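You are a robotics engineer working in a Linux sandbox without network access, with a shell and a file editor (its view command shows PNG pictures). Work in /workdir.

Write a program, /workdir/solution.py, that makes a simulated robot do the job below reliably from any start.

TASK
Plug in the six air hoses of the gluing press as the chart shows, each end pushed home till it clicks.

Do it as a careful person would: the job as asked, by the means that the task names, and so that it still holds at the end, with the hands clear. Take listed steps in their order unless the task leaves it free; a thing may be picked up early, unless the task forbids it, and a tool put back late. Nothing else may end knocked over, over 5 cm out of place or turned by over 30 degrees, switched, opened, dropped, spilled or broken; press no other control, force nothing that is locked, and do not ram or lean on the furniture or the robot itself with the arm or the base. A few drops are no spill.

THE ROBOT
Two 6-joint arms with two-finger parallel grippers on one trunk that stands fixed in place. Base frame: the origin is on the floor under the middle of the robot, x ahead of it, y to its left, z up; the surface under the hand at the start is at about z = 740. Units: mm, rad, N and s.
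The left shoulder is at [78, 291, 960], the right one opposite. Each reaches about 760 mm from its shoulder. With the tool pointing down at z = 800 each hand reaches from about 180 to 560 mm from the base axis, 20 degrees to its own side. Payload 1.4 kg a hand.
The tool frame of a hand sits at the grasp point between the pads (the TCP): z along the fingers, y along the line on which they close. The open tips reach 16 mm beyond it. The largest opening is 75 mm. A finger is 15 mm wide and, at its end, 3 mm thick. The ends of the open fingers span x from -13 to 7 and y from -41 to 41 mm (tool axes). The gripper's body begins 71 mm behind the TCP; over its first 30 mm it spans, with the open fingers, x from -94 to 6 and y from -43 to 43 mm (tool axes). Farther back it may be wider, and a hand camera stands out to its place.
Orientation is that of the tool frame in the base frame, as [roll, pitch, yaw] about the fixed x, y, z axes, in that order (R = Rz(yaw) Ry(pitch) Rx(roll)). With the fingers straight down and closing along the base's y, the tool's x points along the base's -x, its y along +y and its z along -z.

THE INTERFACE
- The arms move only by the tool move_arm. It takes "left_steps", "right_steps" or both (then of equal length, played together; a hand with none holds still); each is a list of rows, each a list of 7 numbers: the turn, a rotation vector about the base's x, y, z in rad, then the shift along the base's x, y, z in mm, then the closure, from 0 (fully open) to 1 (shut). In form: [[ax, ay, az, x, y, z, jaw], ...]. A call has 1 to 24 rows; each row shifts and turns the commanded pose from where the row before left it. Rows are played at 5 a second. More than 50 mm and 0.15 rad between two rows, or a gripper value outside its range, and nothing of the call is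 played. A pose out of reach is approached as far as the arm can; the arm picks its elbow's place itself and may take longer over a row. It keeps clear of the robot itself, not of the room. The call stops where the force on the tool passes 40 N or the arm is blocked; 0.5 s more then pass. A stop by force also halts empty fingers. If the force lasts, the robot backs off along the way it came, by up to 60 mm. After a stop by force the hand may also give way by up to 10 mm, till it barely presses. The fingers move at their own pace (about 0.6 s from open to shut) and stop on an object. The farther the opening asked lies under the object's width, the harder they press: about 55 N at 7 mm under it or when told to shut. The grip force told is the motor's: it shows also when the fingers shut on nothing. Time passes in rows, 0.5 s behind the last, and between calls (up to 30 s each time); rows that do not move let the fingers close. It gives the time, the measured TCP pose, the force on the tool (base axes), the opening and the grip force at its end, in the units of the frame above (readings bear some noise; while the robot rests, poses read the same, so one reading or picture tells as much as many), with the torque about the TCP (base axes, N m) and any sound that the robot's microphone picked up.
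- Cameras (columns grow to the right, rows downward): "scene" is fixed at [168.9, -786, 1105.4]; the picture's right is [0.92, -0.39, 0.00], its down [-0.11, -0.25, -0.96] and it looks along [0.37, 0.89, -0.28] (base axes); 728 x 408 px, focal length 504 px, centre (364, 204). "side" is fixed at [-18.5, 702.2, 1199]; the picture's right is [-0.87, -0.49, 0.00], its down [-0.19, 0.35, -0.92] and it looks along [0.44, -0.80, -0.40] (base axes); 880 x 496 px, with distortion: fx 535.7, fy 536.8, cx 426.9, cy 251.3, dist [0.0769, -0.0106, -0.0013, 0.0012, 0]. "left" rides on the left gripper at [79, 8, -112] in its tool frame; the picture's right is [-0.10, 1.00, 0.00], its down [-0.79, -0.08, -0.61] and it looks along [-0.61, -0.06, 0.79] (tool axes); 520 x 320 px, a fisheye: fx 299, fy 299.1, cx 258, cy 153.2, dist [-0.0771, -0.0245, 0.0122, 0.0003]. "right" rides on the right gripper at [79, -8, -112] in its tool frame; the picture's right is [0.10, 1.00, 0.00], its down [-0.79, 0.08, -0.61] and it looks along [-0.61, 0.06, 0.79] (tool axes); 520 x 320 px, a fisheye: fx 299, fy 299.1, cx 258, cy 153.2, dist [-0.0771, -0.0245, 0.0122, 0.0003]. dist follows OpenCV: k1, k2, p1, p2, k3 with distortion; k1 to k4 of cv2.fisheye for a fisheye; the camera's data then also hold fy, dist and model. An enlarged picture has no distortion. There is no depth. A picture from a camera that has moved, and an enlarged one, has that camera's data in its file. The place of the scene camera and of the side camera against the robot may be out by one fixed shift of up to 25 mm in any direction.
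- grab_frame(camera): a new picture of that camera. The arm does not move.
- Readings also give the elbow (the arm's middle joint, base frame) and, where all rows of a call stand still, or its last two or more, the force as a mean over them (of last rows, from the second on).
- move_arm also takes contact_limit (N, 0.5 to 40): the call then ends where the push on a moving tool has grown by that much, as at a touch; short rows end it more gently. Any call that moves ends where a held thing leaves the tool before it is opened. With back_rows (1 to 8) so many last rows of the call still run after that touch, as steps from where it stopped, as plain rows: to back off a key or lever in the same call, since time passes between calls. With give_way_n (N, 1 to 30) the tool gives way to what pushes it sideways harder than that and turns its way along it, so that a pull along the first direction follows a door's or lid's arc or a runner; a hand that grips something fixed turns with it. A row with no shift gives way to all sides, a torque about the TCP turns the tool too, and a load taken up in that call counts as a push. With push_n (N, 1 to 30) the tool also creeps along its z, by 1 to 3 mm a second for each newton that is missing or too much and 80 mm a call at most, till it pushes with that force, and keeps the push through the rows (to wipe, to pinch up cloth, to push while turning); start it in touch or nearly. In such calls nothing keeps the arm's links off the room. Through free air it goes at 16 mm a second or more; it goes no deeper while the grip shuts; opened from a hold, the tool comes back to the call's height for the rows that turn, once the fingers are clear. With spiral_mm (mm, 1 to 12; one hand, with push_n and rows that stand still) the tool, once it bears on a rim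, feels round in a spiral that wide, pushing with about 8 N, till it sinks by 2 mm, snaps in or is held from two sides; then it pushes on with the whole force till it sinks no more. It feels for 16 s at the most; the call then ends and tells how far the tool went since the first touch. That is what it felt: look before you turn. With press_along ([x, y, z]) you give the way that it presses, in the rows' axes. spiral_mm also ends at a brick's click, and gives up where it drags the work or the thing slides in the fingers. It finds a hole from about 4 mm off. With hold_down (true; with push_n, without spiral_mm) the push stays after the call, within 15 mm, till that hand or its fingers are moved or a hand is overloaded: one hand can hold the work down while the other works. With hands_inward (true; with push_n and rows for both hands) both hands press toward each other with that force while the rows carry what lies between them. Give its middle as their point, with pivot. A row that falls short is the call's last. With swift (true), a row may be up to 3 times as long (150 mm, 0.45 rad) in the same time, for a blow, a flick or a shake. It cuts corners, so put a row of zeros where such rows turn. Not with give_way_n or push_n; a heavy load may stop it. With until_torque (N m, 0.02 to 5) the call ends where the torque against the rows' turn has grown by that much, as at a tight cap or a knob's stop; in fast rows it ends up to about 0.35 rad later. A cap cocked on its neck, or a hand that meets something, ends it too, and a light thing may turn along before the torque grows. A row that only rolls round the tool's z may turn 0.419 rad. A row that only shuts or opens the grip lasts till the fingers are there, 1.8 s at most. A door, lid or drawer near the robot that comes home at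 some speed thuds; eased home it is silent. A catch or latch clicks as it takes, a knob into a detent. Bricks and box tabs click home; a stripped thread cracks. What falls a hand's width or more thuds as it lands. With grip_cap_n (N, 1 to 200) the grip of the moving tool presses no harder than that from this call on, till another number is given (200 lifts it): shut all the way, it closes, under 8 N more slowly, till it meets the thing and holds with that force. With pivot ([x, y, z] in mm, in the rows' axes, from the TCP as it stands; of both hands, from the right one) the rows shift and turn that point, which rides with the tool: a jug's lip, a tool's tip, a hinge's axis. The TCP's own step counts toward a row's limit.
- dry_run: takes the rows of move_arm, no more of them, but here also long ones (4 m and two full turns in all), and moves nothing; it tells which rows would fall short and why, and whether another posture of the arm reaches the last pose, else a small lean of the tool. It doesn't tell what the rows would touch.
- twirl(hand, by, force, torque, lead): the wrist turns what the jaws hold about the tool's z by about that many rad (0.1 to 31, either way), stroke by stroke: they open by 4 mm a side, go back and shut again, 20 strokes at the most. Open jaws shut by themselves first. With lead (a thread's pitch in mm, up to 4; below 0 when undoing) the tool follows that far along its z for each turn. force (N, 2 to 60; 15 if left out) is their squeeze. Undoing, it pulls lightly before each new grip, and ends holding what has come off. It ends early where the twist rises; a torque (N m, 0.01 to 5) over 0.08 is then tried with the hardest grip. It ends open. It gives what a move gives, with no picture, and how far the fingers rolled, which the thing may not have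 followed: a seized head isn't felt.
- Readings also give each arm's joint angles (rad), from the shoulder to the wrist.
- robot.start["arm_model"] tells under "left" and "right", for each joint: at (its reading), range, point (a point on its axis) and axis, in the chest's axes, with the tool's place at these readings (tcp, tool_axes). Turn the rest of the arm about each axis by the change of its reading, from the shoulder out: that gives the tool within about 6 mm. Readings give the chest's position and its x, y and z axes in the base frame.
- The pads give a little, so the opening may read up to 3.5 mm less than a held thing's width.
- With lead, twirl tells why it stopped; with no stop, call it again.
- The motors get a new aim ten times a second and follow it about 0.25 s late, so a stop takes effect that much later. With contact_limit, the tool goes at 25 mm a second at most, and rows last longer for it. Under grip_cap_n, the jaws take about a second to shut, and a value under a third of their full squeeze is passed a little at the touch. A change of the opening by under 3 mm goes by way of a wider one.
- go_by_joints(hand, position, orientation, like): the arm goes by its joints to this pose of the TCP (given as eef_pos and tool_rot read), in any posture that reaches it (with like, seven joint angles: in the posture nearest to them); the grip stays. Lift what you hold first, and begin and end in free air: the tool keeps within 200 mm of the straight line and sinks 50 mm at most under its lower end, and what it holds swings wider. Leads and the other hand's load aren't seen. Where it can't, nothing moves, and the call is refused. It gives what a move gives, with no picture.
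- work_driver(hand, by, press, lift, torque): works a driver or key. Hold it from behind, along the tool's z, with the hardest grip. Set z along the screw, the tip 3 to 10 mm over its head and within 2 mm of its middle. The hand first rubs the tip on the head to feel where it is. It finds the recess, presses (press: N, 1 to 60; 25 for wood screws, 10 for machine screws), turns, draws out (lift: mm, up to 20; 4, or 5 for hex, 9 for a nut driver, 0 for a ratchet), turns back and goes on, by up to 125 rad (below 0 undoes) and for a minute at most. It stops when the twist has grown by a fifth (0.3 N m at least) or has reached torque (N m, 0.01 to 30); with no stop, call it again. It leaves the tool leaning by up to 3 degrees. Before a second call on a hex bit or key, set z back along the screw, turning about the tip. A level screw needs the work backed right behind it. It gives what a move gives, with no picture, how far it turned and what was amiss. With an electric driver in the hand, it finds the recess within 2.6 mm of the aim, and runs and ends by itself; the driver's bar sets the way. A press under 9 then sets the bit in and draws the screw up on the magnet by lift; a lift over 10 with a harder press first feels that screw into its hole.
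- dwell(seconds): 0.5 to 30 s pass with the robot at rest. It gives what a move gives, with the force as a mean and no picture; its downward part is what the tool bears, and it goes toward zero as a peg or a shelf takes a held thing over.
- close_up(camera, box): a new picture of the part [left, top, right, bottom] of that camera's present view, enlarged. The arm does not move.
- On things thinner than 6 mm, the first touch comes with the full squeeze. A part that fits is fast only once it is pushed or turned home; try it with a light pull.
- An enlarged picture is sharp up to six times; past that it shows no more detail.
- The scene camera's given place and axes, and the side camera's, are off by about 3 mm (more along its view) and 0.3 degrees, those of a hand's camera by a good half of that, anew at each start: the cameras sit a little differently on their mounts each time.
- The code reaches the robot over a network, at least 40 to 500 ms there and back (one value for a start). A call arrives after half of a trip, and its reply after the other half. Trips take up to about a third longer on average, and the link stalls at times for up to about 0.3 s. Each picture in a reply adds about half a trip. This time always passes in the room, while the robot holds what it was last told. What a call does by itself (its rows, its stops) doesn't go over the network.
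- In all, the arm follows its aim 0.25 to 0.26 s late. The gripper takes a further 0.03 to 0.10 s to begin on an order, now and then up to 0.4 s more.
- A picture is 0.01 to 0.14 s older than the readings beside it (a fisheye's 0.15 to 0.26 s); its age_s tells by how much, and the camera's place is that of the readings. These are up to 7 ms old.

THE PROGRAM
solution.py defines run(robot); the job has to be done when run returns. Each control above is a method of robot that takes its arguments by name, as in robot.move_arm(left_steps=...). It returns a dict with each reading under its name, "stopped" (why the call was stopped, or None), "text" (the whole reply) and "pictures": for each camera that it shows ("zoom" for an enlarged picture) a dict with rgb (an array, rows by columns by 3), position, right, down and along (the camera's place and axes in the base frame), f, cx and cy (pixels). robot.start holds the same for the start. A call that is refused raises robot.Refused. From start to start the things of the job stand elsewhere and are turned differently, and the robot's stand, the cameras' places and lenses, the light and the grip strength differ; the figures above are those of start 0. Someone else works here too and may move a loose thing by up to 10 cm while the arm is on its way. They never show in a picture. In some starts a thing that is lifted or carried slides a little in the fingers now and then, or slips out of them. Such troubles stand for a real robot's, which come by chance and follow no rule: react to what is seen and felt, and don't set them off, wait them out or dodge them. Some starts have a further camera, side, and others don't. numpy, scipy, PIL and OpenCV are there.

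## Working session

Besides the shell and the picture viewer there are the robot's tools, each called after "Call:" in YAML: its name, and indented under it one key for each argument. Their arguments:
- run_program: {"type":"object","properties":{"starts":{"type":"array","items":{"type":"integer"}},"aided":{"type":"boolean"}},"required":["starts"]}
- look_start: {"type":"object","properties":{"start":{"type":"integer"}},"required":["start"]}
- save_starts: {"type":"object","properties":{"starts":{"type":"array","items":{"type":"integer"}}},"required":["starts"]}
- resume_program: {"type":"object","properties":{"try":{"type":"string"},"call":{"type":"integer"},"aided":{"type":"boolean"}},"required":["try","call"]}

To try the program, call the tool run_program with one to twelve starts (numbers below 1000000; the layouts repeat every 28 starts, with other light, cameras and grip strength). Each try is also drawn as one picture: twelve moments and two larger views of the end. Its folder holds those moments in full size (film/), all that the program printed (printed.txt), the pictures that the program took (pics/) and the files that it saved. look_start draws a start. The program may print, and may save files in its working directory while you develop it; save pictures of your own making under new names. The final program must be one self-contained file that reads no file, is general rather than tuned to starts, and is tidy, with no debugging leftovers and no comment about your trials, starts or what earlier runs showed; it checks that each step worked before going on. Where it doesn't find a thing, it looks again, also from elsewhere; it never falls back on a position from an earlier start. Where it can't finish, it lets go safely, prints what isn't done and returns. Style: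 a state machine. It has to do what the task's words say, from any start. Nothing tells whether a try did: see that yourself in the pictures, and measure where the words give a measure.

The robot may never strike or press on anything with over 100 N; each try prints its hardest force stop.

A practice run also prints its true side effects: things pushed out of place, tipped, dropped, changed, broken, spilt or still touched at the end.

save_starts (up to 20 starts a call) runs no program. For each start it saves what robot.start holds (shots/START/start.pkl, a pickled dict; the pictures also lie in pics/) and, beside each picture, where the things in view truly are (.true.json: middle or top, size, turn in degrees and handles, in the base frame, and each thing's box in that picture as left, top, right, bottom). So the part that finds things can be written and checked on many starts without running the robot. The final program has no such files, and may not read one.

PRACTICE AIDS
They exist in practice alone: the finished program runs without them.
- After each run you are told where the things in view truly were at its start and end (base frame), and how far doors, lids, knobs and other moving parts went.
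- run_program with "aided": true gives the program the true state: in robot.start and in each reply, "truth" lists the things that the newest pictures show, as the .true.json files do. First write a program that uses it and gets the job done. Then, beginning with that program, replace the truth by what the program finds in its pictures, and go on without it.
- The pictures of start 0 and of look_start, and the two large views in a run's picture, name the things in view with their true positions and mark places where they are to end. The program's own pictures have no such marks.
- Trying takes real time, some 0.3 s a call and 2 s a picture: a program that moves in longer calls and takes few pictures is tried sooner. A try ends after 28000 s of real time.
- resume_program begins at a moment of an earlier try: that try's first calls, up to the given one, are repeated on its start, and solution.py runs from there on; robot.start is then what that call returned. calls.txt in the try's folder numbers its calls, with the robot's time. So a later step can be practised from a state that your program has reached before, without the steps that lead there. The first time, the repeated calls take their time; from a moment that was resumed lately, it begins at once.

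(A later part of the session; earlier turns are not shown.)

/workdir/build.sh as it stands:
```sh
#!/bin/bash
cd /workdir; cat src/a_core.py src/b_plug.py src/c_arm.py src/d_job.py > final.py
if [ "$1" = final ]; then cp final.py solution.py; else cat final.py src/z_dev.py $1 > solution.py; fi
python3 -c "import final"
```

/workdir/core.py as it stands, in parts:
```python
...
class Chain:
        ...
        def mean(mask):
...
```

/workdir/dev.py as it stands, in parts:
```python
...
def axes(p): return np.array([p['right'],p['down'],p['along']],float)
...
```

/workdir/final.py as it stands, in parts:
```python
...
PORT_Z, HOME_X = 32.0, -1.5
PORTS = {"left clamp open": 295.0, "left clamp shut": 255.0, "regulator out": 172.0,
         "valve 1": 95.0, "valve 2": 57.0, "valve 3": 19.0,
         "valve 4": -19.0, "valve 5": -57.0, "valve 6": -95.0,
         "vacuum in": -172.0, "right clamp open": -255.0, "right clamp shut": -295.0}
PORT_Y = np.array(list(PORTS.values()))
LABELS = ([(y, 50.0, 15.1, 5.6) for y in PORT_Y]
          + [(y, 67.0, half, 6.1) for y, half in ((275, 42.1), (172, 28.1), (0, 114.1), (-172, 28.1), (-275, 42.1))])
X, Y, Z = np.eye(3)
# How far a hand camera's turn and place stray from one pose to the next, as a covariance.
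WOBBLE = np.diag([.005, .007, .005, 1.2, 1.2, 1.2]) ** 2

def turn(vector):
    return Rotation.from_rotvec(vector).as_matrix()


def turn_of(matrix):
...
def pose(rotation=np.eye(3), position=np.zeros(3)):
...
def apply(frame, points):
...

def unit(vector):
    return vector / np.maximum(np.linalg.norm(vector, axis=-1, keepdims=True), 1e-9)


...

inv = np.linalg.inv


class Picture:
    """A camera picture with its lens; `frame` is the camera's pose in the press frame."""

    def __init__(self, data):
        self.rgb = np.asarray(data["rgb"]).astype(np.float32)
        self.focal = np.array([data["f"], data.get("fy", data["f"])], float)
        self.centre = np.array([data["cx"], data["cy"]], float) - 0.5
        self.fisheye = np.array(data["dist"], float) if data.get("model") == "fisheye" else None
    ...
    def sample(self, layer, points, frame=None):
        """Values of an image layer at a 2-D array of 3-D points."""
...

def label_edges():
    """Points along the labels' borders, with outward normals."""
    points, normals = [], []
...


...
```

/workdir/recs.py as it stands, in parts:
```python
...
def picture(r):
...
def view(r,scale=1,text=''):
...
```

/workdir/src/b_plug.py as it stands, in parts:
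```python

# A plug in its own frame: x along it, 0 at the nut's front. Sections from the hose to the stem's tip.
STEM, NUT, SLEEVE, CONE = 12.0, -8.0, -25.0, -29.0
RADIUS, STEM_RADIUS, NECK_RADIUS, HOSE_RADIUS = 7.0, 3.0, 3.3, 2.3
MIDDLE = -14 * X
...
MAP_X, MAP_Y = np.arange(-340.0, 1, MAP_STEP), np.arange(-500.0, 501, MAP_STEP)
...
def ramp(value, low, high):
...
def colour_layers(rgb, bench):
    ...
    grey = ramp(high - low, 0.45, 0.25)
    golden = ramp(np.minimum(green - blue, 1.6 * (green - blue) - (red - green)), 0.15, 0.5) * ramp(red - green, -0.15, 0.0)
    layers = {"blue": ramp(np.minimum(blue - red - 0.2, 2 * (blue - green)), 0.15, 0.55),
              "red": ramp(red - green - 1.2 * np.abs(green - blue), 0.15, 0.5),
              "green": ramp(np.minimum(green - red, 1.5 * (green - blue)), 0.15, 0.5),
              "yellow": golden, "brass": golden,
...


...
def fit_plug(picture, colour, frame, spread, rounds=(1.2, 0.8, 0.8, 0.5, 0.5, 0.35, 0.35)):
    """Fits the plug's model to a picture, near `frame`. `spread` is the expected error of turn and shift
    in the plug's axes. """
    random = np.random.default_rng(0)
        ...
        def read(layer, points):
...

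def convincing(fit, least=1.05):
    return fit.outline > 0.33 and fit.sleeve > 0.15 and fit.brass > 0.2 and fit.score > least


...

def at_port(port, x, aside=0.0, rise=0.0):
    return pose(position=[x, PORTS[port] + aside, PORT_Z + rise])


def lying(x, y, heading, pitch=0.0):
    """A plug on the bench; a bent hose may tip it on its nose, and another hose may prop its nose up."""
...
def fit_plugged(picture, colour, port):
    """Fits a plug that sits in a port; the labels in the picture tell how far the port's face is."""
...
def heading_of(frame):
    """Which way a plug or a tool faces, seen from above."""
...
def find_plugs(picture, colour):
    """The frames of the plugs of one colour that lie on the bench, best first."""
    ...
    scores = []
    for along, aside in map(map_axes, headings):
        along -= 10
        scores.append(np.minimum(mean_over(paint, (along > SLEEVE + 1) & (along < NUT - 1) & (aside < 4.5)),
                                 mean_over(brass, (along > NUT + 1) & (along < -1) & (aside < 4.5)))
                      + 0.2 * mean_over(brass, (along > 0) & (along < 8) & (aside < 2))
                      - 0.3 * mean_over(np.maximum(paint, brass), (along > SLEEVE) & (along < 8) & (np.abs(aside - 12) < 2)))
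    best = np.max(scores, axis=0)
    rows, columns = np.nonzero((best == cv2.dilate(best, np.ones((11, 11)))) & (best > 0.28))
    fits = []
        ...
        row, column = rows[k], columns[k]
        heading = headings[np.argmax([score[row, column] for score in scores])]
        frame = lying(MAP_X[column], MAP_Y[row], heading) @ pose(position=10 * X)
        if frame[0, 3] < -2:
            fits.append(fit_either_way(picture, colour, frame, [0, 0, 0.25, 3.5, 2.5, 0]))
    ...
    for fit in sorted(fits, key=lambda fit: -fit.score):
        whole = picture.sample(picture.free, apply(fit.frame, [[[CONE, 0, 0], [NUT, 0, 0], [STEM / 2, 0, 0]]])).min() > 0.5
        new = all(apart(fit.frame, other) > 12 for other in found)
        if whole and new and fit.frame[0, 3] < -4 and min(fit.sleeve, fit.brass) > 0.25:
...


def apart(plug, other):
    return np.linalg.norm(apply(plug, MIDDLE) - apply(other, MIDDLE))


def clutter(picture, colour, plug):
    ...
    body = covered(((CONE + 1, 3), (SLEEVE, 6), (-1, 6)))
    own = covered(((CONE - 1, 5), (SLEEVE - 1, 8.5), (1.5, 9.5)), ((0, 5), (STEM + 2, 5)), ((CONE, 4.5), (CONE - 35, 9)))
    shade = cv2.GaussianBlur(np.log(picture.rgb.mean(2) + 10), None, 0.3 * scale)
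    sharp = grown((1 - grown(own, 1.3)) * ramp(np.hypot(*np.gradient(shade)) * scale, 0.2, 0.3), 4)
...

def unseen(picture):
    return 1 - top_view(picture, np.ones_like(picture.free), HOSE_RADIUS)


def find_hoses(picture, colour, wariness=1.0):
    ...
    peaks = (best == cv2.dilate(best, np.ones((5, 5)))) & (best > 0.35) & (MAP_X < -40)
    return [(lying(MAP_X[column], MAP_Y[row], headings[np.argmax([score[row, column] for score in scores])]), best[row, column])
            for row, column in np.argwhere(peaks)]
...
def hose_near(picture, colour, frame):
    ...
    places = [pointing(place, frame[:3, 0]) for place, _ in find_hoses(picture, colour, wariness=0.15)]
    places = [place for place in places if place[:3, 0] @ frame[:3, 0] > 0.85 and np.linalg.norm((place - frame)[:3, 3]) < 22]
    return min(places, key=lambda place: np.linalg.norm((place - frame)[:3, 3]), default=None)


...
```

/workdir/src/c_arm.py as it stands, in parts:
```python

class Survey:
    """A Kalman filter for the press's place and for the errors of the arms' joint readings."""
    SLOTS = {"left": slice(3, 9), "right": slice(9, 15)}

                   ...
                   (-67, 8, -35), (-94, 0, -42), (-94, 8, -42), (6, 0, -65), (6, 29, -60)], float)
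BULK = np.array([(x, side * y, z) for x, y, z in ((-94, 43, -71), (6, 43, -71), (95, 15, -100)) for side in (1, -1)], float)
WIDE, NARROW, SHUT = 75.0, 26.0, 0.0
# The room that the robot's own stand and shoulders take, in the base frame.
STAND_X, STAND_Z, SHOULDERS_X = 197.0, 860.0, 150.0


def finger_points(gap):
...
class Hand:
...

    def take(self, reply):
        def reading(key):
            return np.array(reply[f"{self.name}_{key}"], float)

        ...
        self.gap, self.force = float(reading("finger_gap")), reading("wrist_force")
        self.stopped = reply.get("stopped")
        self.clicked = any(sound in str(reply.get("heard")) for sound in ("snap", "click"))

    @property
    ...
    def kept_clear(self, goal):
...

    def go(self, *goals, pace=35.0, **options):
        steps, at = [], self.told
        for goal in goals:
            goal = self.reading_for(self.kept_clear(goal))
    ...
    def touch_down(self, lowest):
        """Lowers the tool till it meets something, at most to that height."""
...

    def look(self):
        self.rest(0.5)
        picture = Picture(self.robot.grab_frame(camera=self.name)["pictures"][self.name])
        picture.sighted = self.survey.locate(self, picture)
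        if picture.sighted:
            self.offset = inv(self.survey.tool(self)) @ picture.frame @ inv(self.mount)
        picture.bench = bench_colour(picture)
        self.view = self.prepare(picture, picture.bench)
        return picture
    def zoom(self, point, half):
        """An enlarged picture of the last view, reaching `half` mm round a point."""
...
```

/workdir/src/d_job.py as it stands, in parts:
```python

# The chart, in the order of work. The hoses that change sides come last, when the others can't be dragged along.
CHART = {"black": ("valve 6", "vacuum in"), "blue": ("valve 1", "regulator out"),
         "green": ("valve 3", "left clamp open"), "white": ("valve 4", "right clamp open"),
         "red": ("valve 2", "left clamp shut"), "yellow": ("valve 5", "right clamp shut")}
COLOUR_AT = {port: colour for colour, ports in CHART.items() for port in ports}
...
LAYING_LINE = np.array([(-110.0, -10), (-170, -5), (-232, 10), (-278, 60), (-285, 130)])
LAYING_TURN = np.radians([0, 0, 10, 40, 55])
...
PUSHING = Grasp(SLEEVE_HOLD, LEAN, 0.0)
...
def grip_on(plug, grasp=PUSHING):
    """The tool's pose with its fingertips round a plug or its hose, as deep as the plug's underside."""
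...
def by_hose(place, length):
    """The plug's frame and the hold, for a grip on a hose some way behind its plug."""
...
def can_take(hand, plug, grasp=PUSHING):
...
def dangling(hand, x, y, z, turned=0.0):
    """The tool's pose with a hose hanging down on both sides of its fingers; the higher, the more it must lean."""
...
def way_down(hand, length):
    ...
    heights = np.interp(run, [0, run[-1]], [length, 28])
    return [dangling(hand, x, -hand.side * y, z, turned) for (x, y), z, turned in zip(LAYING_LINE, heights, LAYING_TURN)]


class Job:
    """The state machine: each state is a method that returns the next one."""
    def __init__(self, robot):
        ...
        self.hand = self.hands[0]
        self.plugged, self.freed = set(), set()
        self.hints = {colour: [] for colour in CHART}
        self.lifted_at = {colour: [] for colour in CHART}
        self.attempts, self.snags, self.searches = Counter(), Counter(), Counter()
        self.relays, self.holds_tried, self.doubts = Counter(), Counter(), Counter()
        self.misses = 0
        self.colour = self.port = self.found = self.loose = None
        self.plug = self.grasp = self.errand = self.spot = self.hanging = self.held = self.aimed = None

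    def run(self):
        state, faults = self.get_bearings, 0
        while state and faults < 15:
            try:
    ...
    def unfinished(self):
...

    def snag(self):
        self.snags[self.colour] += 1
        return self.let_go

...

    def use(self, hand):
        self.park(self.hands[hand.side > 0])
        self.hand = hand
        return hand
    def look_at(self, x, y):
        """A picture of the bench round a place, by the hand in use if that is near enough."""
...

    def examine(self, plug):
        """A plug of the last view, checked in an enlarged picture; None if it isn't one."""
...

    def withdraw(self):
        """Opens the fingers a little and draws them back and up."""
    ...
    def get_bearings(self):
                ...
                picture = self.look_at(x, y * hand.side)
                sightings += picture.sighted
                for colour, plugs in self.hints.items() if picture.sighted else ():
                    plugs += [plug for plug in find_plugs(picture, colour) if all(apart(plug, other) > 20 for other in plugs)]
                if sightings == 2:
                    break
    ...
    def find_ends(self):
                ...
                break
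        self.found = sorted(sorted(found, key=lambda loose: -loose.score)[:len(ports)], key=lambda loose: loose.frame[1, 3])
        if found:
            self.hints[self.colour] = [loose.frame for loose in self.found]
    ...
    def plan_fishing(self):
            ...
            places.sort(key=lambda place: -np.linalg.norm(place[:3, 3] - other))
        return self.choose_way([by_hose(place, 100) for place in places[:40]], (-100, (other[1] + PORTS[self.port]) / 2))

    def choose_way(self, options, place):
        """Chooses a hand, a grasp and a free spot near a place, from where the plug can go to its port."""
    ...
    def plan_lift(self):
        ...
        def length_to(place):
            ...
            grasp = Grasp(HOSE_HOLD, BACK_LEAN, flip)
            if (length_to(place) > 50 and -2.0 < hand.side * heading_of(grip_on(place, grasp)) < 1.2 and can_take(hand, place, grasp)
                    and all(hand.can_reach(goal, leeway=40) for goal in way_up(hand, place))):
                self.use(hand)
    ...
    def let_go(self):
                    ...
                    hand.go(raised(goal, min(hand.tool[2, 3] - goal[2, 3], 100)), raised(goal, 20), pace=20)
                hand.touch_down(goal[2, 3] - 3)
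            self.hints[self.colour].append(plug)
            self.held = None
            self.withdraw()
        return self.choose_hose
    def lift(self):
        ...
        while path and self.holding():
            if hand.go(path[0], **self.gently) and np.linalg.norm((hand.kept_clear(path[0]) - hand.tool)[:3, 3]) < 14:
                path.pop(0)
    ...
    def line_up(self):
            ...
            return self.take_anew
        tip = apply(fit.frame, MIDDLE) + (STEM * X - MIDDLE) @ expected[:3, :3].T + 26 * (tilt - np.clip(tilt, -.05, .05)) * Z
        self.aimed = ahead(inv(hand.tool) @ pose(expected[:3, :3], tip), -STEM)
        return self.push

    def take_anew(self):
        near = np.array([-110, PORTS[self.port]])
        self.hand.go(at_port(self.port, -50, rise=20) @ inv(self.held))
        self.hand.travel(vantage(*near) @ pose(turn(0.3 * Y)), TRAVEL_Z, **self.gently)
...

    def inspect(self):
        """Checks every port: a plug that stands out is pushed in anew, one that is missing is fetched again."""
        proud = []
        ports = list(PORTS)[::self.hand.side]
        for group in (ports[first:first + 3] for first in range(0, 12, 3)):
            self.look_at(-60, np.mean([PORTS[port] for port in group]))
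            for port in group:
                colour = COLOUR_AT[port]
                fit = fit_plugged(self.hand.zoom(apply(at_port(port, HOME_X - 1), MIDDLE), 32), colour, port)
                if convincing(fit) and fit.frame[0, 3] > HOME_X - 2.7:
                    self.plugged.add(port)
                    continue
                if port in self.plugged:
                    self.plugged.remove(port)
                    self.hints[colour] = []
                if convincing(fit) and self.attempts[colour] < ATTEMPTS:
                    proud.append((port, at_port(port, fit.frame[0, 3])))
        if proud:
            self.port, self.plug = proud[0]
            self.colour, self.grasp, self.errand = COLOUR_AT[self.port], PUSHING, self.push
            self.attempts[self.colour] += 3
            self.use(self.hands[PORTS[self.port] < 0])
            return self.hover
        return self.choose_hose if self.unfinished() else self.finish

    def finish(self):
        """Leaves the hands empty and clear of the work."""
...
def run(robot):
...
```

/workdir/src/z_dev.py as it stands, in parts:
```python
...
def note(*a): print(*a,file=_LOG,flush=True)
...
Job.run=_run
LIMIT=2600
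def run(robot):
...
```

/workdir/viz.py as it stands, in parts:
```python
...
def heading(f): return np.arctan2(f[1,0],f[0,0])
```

```bash
cd /workdir; python3 - <<'E'
def sub(path,old,new):
    s=open(path).read(); assert s.count(old)==1,(s.count(old),old); open(path,'w').write(s.replace(old,new))
A,B,C,D='src/a_core.py','src/b_plug.py','src/c_arm.py','src/d_job.py'
# ---- core
sub(A,'''X, Y, Z = np.eye(3)
# How far''','''# How far''')
sub(A,'''LABELS = (''','''# The labels above the ports: y, z, half width, half height.
LABELS = (''')
sub(A,'''** 2


def turn(vector):''','''** 2


# ---------------------------------------------------------------- geometry, cameras and joints

X, Y, Z = np.eye(3)
inv = np.linalg.inv


def turn(vector):''')
sub(A,'''inv = np.linalg.inv


class Picture:''','''class Picture:''')
sub(A,'''def label_edges():''','''# ---------------------------------------------------------------- finding the press

def label_edges():''')
# ---- plug
sub(B,'''
# A plug in its own frame''','''

# ---------------------------------------------------------------- finding plugs and hoses

# A plug in its own frame''')
sub(B,'''    golden = ramp(np.minimum(green - blue, 1.6 * (green - blue) - (red - green)), 0.15, 0.5) * ramp(red - green, -0.15, 0.0)
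''','''    warm, reddish = green - blue, red - green
    golden = ramp(np.minimum(warm, 1.6 * warm - reddish), 0.15, 0.5) * ramp(reddish, -0.15, 0.0)
''')
sub(B,'''"red": ramp(red - green - 1.2 * np.abs(green - blue), 0.15, 0.5),
              "green": ramp(np.minimum(green - red, 1.5 * (green - blue)), 0.15, 0.5),''','''"red": ramp(reddish - 1.2 * np.abs(warm), 0.15, 0.5),
              "green": ramp(np.minimum(-reddish, 1.5 * warm), 0.15, 0.5),''')
sub(B,"in the plug's axes. \"\"\"","in the plug's axes. Each round draws poses, scores them, and narrows the search to the best.\"\"\"")
sub(B,'''        along -= 10
        scores.append(''','''        along -= 10
        flanks = (along > SLEEVE) & (along < 8) & (np.abs(aside - 12) < 2)
        scores.append(''')
sub(B,"np.maximum(paint, brass), (along > SLEEVE) & (along < 8) & (np.abs(aside - 12) < 2)))","np.maximum(paint, brass), flanks))")
sub(B,'''    best = np.max(scores, axis=0)
    rows, columns = np.nonzero((best == cv2.dilate(best, np.ones((11, 11)))) & (best > 0.28))''','''    best, heading = np.max(scores, axis=0), headings[np.argmax(scores, axis=0)]
    rows, columns = np.nonzero((best == cv2.dilate(best, np.ones((11, 11)))) & (best > 0.28))''')
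sub(B,'''        heading = headings[np.argmax([score[row, column] for score in scores])]
        frame = lying(MAP_X[column], MAP_Y[row], heading) @ pose(position=10 * X)
''','''        frame = lying(MAP_X[column], MAP_Y[row], heading[row, column]) @ pose(position=10 * X)
''')
sub(B,'''        whole = picture.sample(picture.free, apply(fit.frame, [[[CONE, 0, 0], [NUT, 0, 0], [STEM / 2, 0, 0]]])).min() > 0.5
''','''        whole = picture.sample(picture.free, apply(fit.frame, [[CONE * X, NUT * X, STEM / 2 * X]])).min() > 0.5
''')
sub(B,'''((0, 5), (STEM + 2, 5)), ((CONE, 4.5), (CONE - 35, 9)))''','''((0, 5), (STEM + 2, 5)),
                  ((CONE, 4.5), (CONE - 35, 9)))''')
sub(B,'''    best = np.max(scores, axis=0)
    peaks =''','''    best, heading = np.max(scores, axis=0), headings[np.argmax(scores, axis=0)]
    peaks =''')
sub(B,"lying(MAP_X[column], MAP_Y[row], headings[np.argmax([score[row, column] for score in scores])])","lying(MAP_X[column], MAP_Y[row], heading[row, column])")
sub(B,'''    places = [place for place in places if place[:3, 0] @ frame[:3, 0] > 0.85 and np.linalg.norm((place - frame)[:3, 3]) < 22]
    return min(places, key=lambda place: np.linalg.norm((place - frame)[:3, 3]), default=None)
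''','''    places = [place for place in places if place[:3, 0] @ frame[:3, 0] > 0.85 and between(place, frame) < 22]
    return min(places, key=lambda place: between(place, frame), default=None)
''')
sub(A,'''def unit(vector):''','''def between(frame, other):
    return np.linalg.norm(frame[:3, 3] - other[:3, 3])


def unit(vector):''')
sub(B,'''def apart(plug, other):
    return np.linalg.norm(apply(plug, MIDDLE) - apply(other, MIDDLE))
''','''def apart(plug, other):
    """The distance between the middles of two plugs."""
    return np.linalg.norm(apply(plug, MIDDLE) - apply(other, MIDDLE))
''')
sub(B,'''def unseen(picture):
''','''def unseen(picture):
    """A map of what the picture doesn't show of the bench."""
''')
sub(B,'''def convincing(fit, least=1.05):
''','''def convincing(fit, least=1.05):
    """Whether a fit has found a plug."""
''')
sub(B,'''def at_port(port, x, aside=0.0, rise=0.0):
''','''def at_port(port, x, aside=0.0, rise=0.0):
    """A plug on a port's axis, with its nut's front at `x`."""
''')
# ---- arm
sub(C,'''

class Survey:''','''

# ---------------------------------------------------------------- the arms

class Survey:''')
sub(C,'''BULK = np.array([(x, side * y, z) for x, y, z in ((-94, 43, -71), (6, 43, -71), (95, 15, -100)) for side in (1, -1)], float)
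''','''BULK = np.array([(x, side * y, z) for x, y, z in ((-94, 43, -71), (6, 43, -71), (95, 15, -100))
                 for side in (1, -1)], float)
''')
sub(C,'''STAND_X, STAND_Z, SHOULDERS_X = 197.0, 860.0, 150.0
''','''STAND_X, STAND_Z, SHOULDERS_X = 197.0, 860.0, 150.0
MISHAPS = {"thud": "Something was heard to fall.", "pop": "A plug was heard to come out of its port."}
''')
sub(C,'''        self.stopped = reply.get("stopped")
        self.clicked = any(sound in str(reply.get("heard")) for sound in ("snap", "click"))
''','''        self.stopped, heard = reply.get("stopped"), str(reply.get("heard"))
        self.clicked = "snap" in heard or "click" in heard
        for sound, notice in MISHAPS.items():
            if sound in heard:
                print(notice)
''')
sub(C,'''    def take(self, reply):
''','''    def take(self, reply):
        """Takes in the readings and sounds of a reply."""
''')
sub(C,'''    def go(self, *goals, pace=35.0, **options):
''','''    def go(self, *goals, pace=35.0, **options):
        """Goes through poses in straight lines, at most `pace` mm a row."""
''')
sub(C,'''    def look(self):
''','''    def look(self):
        """Takes a picture at rest; where the press shows in it, the hand's pose is corrected by that."""
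''')
# ---- job
sub(D,'''

# The chart, in''','''

# ---------------------------------------------------------------- the job

# The chart, in''')
sub(D,'''    return [dangling(hand, x, -hand.side * y, z, turned) for (x, y), z, turned in zip(LAYING_LINE, heights, LAYING_TURN)]
''','''    return [dangling(hand, x, -hand.side * y, z, turned)
            for (x, y), z, turned in zip(LAYING_LINE, heights, LAYING_TURN)]
''')
sub(D,'''                sightings += picture.sighted
                for colour, plugs in self.hints.items() if picture.sighted else ():
                    plugs += [plug for plug in find_plugs(picture, colour) if all(apart(plug, other) > 20 for other in plugs)]
''','''                if picture.sighted:
                    sightings += 1
                    self.note_plugs(picture)
''')
sub(D,'''    def examine(self, plug):''','''    def note_plugs(self, picture):
        """Remembers where the plugs of each colour seem to be, as a hint for later searches."""
        for colour, hints in self.hints.items():
            hints += [plug for plug in find_plugs(picture, colour) if all(apart(plug, hint) > 20 for hint in hints)]

    def examine(self, plug):''')
sub(D,'''        self.found = sorted(sorted(found, key=lambda loose: -loose.score)[:len(ports)], key=lambda loose: loose.frame[1, 3])
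''','''        found.sort(key=lambda loose: -loose.score)
        self.found = sorted(found[:len(ports)], key=lambda loose: loose.frame[1, 3])
''')
sub(D,'''        return self.choose_way([by_hose(place, 100) for place in places[:40]], (-100, (other[1] + PORTS[self.port]) / 2))
''','''        options = [by_hose(place, 100) for place in places[:40]]
        return self.choose_way(options, (-100, (other[1] + PORTS[self.port]) / 2))
''')
sub(D,'''            if (length_to(place) > 50 and -2.0 < hand.side * heading_of(grip_on(place, grasp)) < 1.2 and can_take(hand, place, grasp)
''','''            handy = -2.0 < hand.side * heading_of(grip_on(place, grasp)) < 1.2 and can_take(hand, place, grasp)
            if (handy and length_to(place) > 50
''')
sub(D,'''        tip = apply(fit.frame, MIDDLE) + (STEM * X - MIDDLE) @ expected[:3, :3].T + 26 * (tilt - np.clip(tilt, -.05, .05)) * Z
''','''        plain_tilt = tilt - np.clip(tilt, -0.05, 0.05)
        tip = apply(fit.frame, MIDDLE) + (STEM - MIDDLE[0]) * (expected[:3, 0] + plain_tilt * Z)
''')
sub(D,"np.linalg.norm((hand.kept_clear(path[0]) - hand.tool)[:3, 3]) < 14","between(hand.kept_clear(path[0]), hand.tool) < 14")
sub(D,'''                hand.touch_down(goal[2, 3] - 3)
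''','''                hand.touch_down(goal[2, 3] - 3)
            else:
                print(f"The {self.colour} hose has slipped out of the fingers.")
''')
sub(D,'''    def take_anew(self):
''','''    def take_anew(self):
        """Backs away from the port with the plug and looks for a spot to lay it down."""
''')
sub(D,'''    def snag(self):
''','''    def snag(self):
        """Notes that the hose has caught on something, and gives the state that follows."""
''')
sub(D,'''    def use(self, hand):
''','''    def use(self, hand):
        """Makes a hand the one at work, with the other out of its way."""
''')
sub(D,'''        self.plugged, self.freed = set(), set()
        self.hints = {colour: [] for colour in CHART}
        self.lifted_at = {colour: [] for colour in CHART}
        self.attempts, self.snags, self.searches = Counter(), Counter(), Counter()
        self.relays, self.holds_tried, self.doubts = Counter(), Counter(), Counter()
        self.misses = 0
        self.colour = self.port = self.found = self.loose = None
        self.plug = self.grasp = self.errand = self.spot = self.hanging = self.held = self.aimed = None
''','''        # What is known of the work: the ports that are done, the hoses laid on top, where loose plugs were seen.
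        self.plugged, self.freed = set(), set()
        self.hints = {colour: [] for colour in CHART}
        # What has been tried, for each hose and for each port, so that a failed way isn't just repeated.
        self.lifted_at = {colour: [] for colour in CHART}
        self.attempts, self.snags, self.searches, self.doubts = Counter(), Counter(), Counter(), Counter()
        self.relays, self.holds_tried, self.misses = Counter(), Counter(), 0
        # The end in hand: its hose and port, the hose's loose plugs, and the one chosen.
        self.colour = self.port = self.found = self.loose = None
        # The grip: on what, how, the state that follows it, and where the plug is laid or how far the hose hangs.
        self.plug = self.grasp = self.errand = self.spot = self.hanging = None
        # The plug's pose in the tool frame, as expected and as measured.
        self.held = self.aimed = None
''')
sub(D,'''    def run(self):
''','''    def run(self):
        """Runs the states. After a refused call or an unusable picture it sets down what it holds and goes on."""
''')
E
./build.sh; python3 mock.py 4 0 | tail -3; python3 mock.py 6 0.5 | tail -3; awk 'length>120{print FILENAME":"FNR": "$0}' src/[abcd]_*.py; python3 - <<'E'
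import ast,re
s=open('/workdir/final.py').read(); t=ast.parse(s)
names=set()
for n in ast.walk(t):
    if isinstance(n,(ast.FunctionDef,ast.ClassDef)): names.add(n.name)
    elif isinstance(n,ast.Name) and isinstance(n.ctx,ast.Store): names.add(n.id)
    elif isinstance(n,ast.Attribute) and isinstance(n.ctx,ast.Store): names.add(n.attr)
    elif isinstance(n,ast.arg): names.add(n.arg)
print([n for n in names if len(re.findall(r'\b'+n+r'\b',s))<2])
E
sed -n '/^class Job/,/def open_ports/p' final.py
```

```text
t 560 []
unreachable left pick_up 117 h-142 [ 0.5  0.6  1.9  0.5  1.7 -2. ]
unreachable left pick_up 117 h-142 [ 0.5  0.6  1.9  0.5  1.7 -2. ]
t 827 []
[]
class Job:
    """The state machine: each state is a method that returns the next one."""

    def __init__(self, robot):
        survey = Survey()
        self.robot = robot
        self.hands = [Hand(robot, name, survey) for name in ("left", "right")]
        self.hand = self.hands[0]
        # What is known of the work: the ports that are done, the hoses laid on top, where loose plugs were seen.
        self.plugged, self.freed = set(), set()
        self.hints = {colour: [] for colour in CHART}
        # What has been tried, for each hose and for each port, so that a failed way isn't just repeated.
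        self.lifted_at = {colour: [] for colour in CHART}
        self.attempts, self.snags, self.searches, self.doubts = Counter(), Counter(), Counter(), Counter()
        self.relays, self.holds_tried, self.misses = Counter(), Counter(), 0
        # The end in hand: its hose and port, the hose's loose plugs, and the one chosen.
        self.colour = self.port = self.found = self.loose = None
        # The grip: on what, how, the state that follows it, and where the plug is laid or how far the hose hangs.
        self.plug = self.grasp = self.errand = self.spot = self.hanging = None
        # The plug's pose in the tool frame, as expected and as measured.
        self.held = self.aimed = None

    def run(self):
        """Runs the states. After a refused call or an unusable picture it sets down what it holds and goes on."""
        state, faults = self.get_bearings, 0
        while state and faults < 15:
            try:
                state = state()
            except (self.robot.Refused, ValueError, cv2.error) as fault:
                print(f"The step {state.__name__} failed: {fault}")
                faults += 1
                state = state if state == self.get_bearings else self.let_go if faults < 10 else self.finish
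        for port in PORTS:
            if port not in self.plugged:
                print(f"Not done: the {COLOUR_AT[port]} hose is not plugged into {port}.")

    # ---- helpers

    def open_ports(self, colour):
```

```bash
cd /workdir; python3 - <<'E'
D='src/d_job.py'
s=open(D).read(); a=s.index("    def inspect(self):"); b=s.index("    def finish(self):")
s=s[:a]+'''    def inspect(self):
        """Checks every port, from other sides too where a plug that has clicked doesn't show. A plug that stands
        out is pushed in anew, one that is missing is fetched again."""
        ports, fits = list(PORTS)[::self.hand.side], {}
        for group in (ports[first:first + 3] for first in range(0, len(ports), 3)):
            self.look_at(-60, np.mean([PORTS[port] for port in group]))
            fits.update({port: self.check(port) for port in group})
        for port, aside in product(ports, (-55, 55)):
            if port in self.plugged and not convincing(fits[port]):
                self.look_at(-60, PORTS[port] + aside)
                fits[port] = self.check(port)
        depths = {port: fit.frame[0, 3] for port, fit in fits.items() if convincing(fit)}
        home = {port for port, depth in depths.items() if depth > HOME_X - 2.7}
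        for port in self.plugged - home:
            self.hints[COLOUR_AT[port]] = []
        self.plugged = home
        for port, depth in depths.items():
            if port not in home and COLOUR_AT[port] in self.unfinished():
                self.port, self.colour = port, COLOUR_AT[port]
                self.plug, self.grasp, self.errand = at_port(port, depth), PUSHING, self.push
                self.attempts[self.colour] += 3
                self.use(self.hands[PORTS[port] < 0])
                return self.hover
        return self.choose_hose if self.unfinished() else self.finish

'''+s[b:]
s=s.replace('''    def withdraw(self):''','''    def check(self, port):
        """The fit of the plug that belongs in a port, in an enlarged picture of the last view."""
        return fit_plugged(self.hand.zoom(apply(at_port(port, HOME_X - 1), MIDDLE), 32), COLOUR_AT[port], port)

    def withdraw(self):''')
open(D,'w').write(s)
E
cat > src/x_pop.py <<'E'

# experiment: before the first full inspection, pull two seated plugs out and let them drop
_X=dict(left=None)
_insp=Job.inspect
def yank(self):
    h=self.hand; h.go(pose(position=-30*X)@h.tool,pace=10); h.go(pose(position=-6*X)@h.tool); self.held=None; self.withdraw(); note('  EXPERIMENT yanked',self.port)
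    return self.inspect
def inspect(self):
    if _X['left'] is None and not self.unfinished():
        rng=np.random.default_rng(int(_S['t']*1000)); cols=rng.permutation(['black','blue','green','white'])[:2]
        _X['left']=[CHART[c][int(rng.random()<.3)] for c in cols]
    if _X['left']:
        port=_X['left'].pop(); self.port,self.colour=port,COLOUR_AT[port]
        self.plug,self.grasp,self.errand=at_port(port,-2),PUSHING,self.yank
        self.use(self.hands[PORTS[port]<0]); return self.hover
    return _insp(self)
Job.yank=yank; Job.inspect=inspect
E
sed -i 's/^LIMIT=2600/LIMIT=3200/' src/z_dev.py; ./build.sh src/x_pop.py; X=src/x_pop.py python3 mock.py 4 0 | tail -3;  python3 seq.py tmp/mock | cut -c1-150 | head -50; python3 mock.py 7 0.5 | tail -2
```

```text
t 691 []
== tmp/mock
None #0 t0 n0: get_bearings
red #1 t265 n246: plan_lift grip(hose) lift lay_down
red #3 t338 n300: plan_relay grip relay let_go
yellow #1 t395 n359: plan_lift grip(hose) lift lay_down
yellow #3 t475 n423: plan_relay grip relay let_go
yellow #4 t543 n484: inspect grip yank inspect grip yank inspect
white #3 t674 n604: inspect finish 
 END open [] {'black': 2, 'blue': 2, 'green': 3, 'white': 3, 'red': 4, 'yellow': 4}
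body left lift 671 18
t 982 []
```

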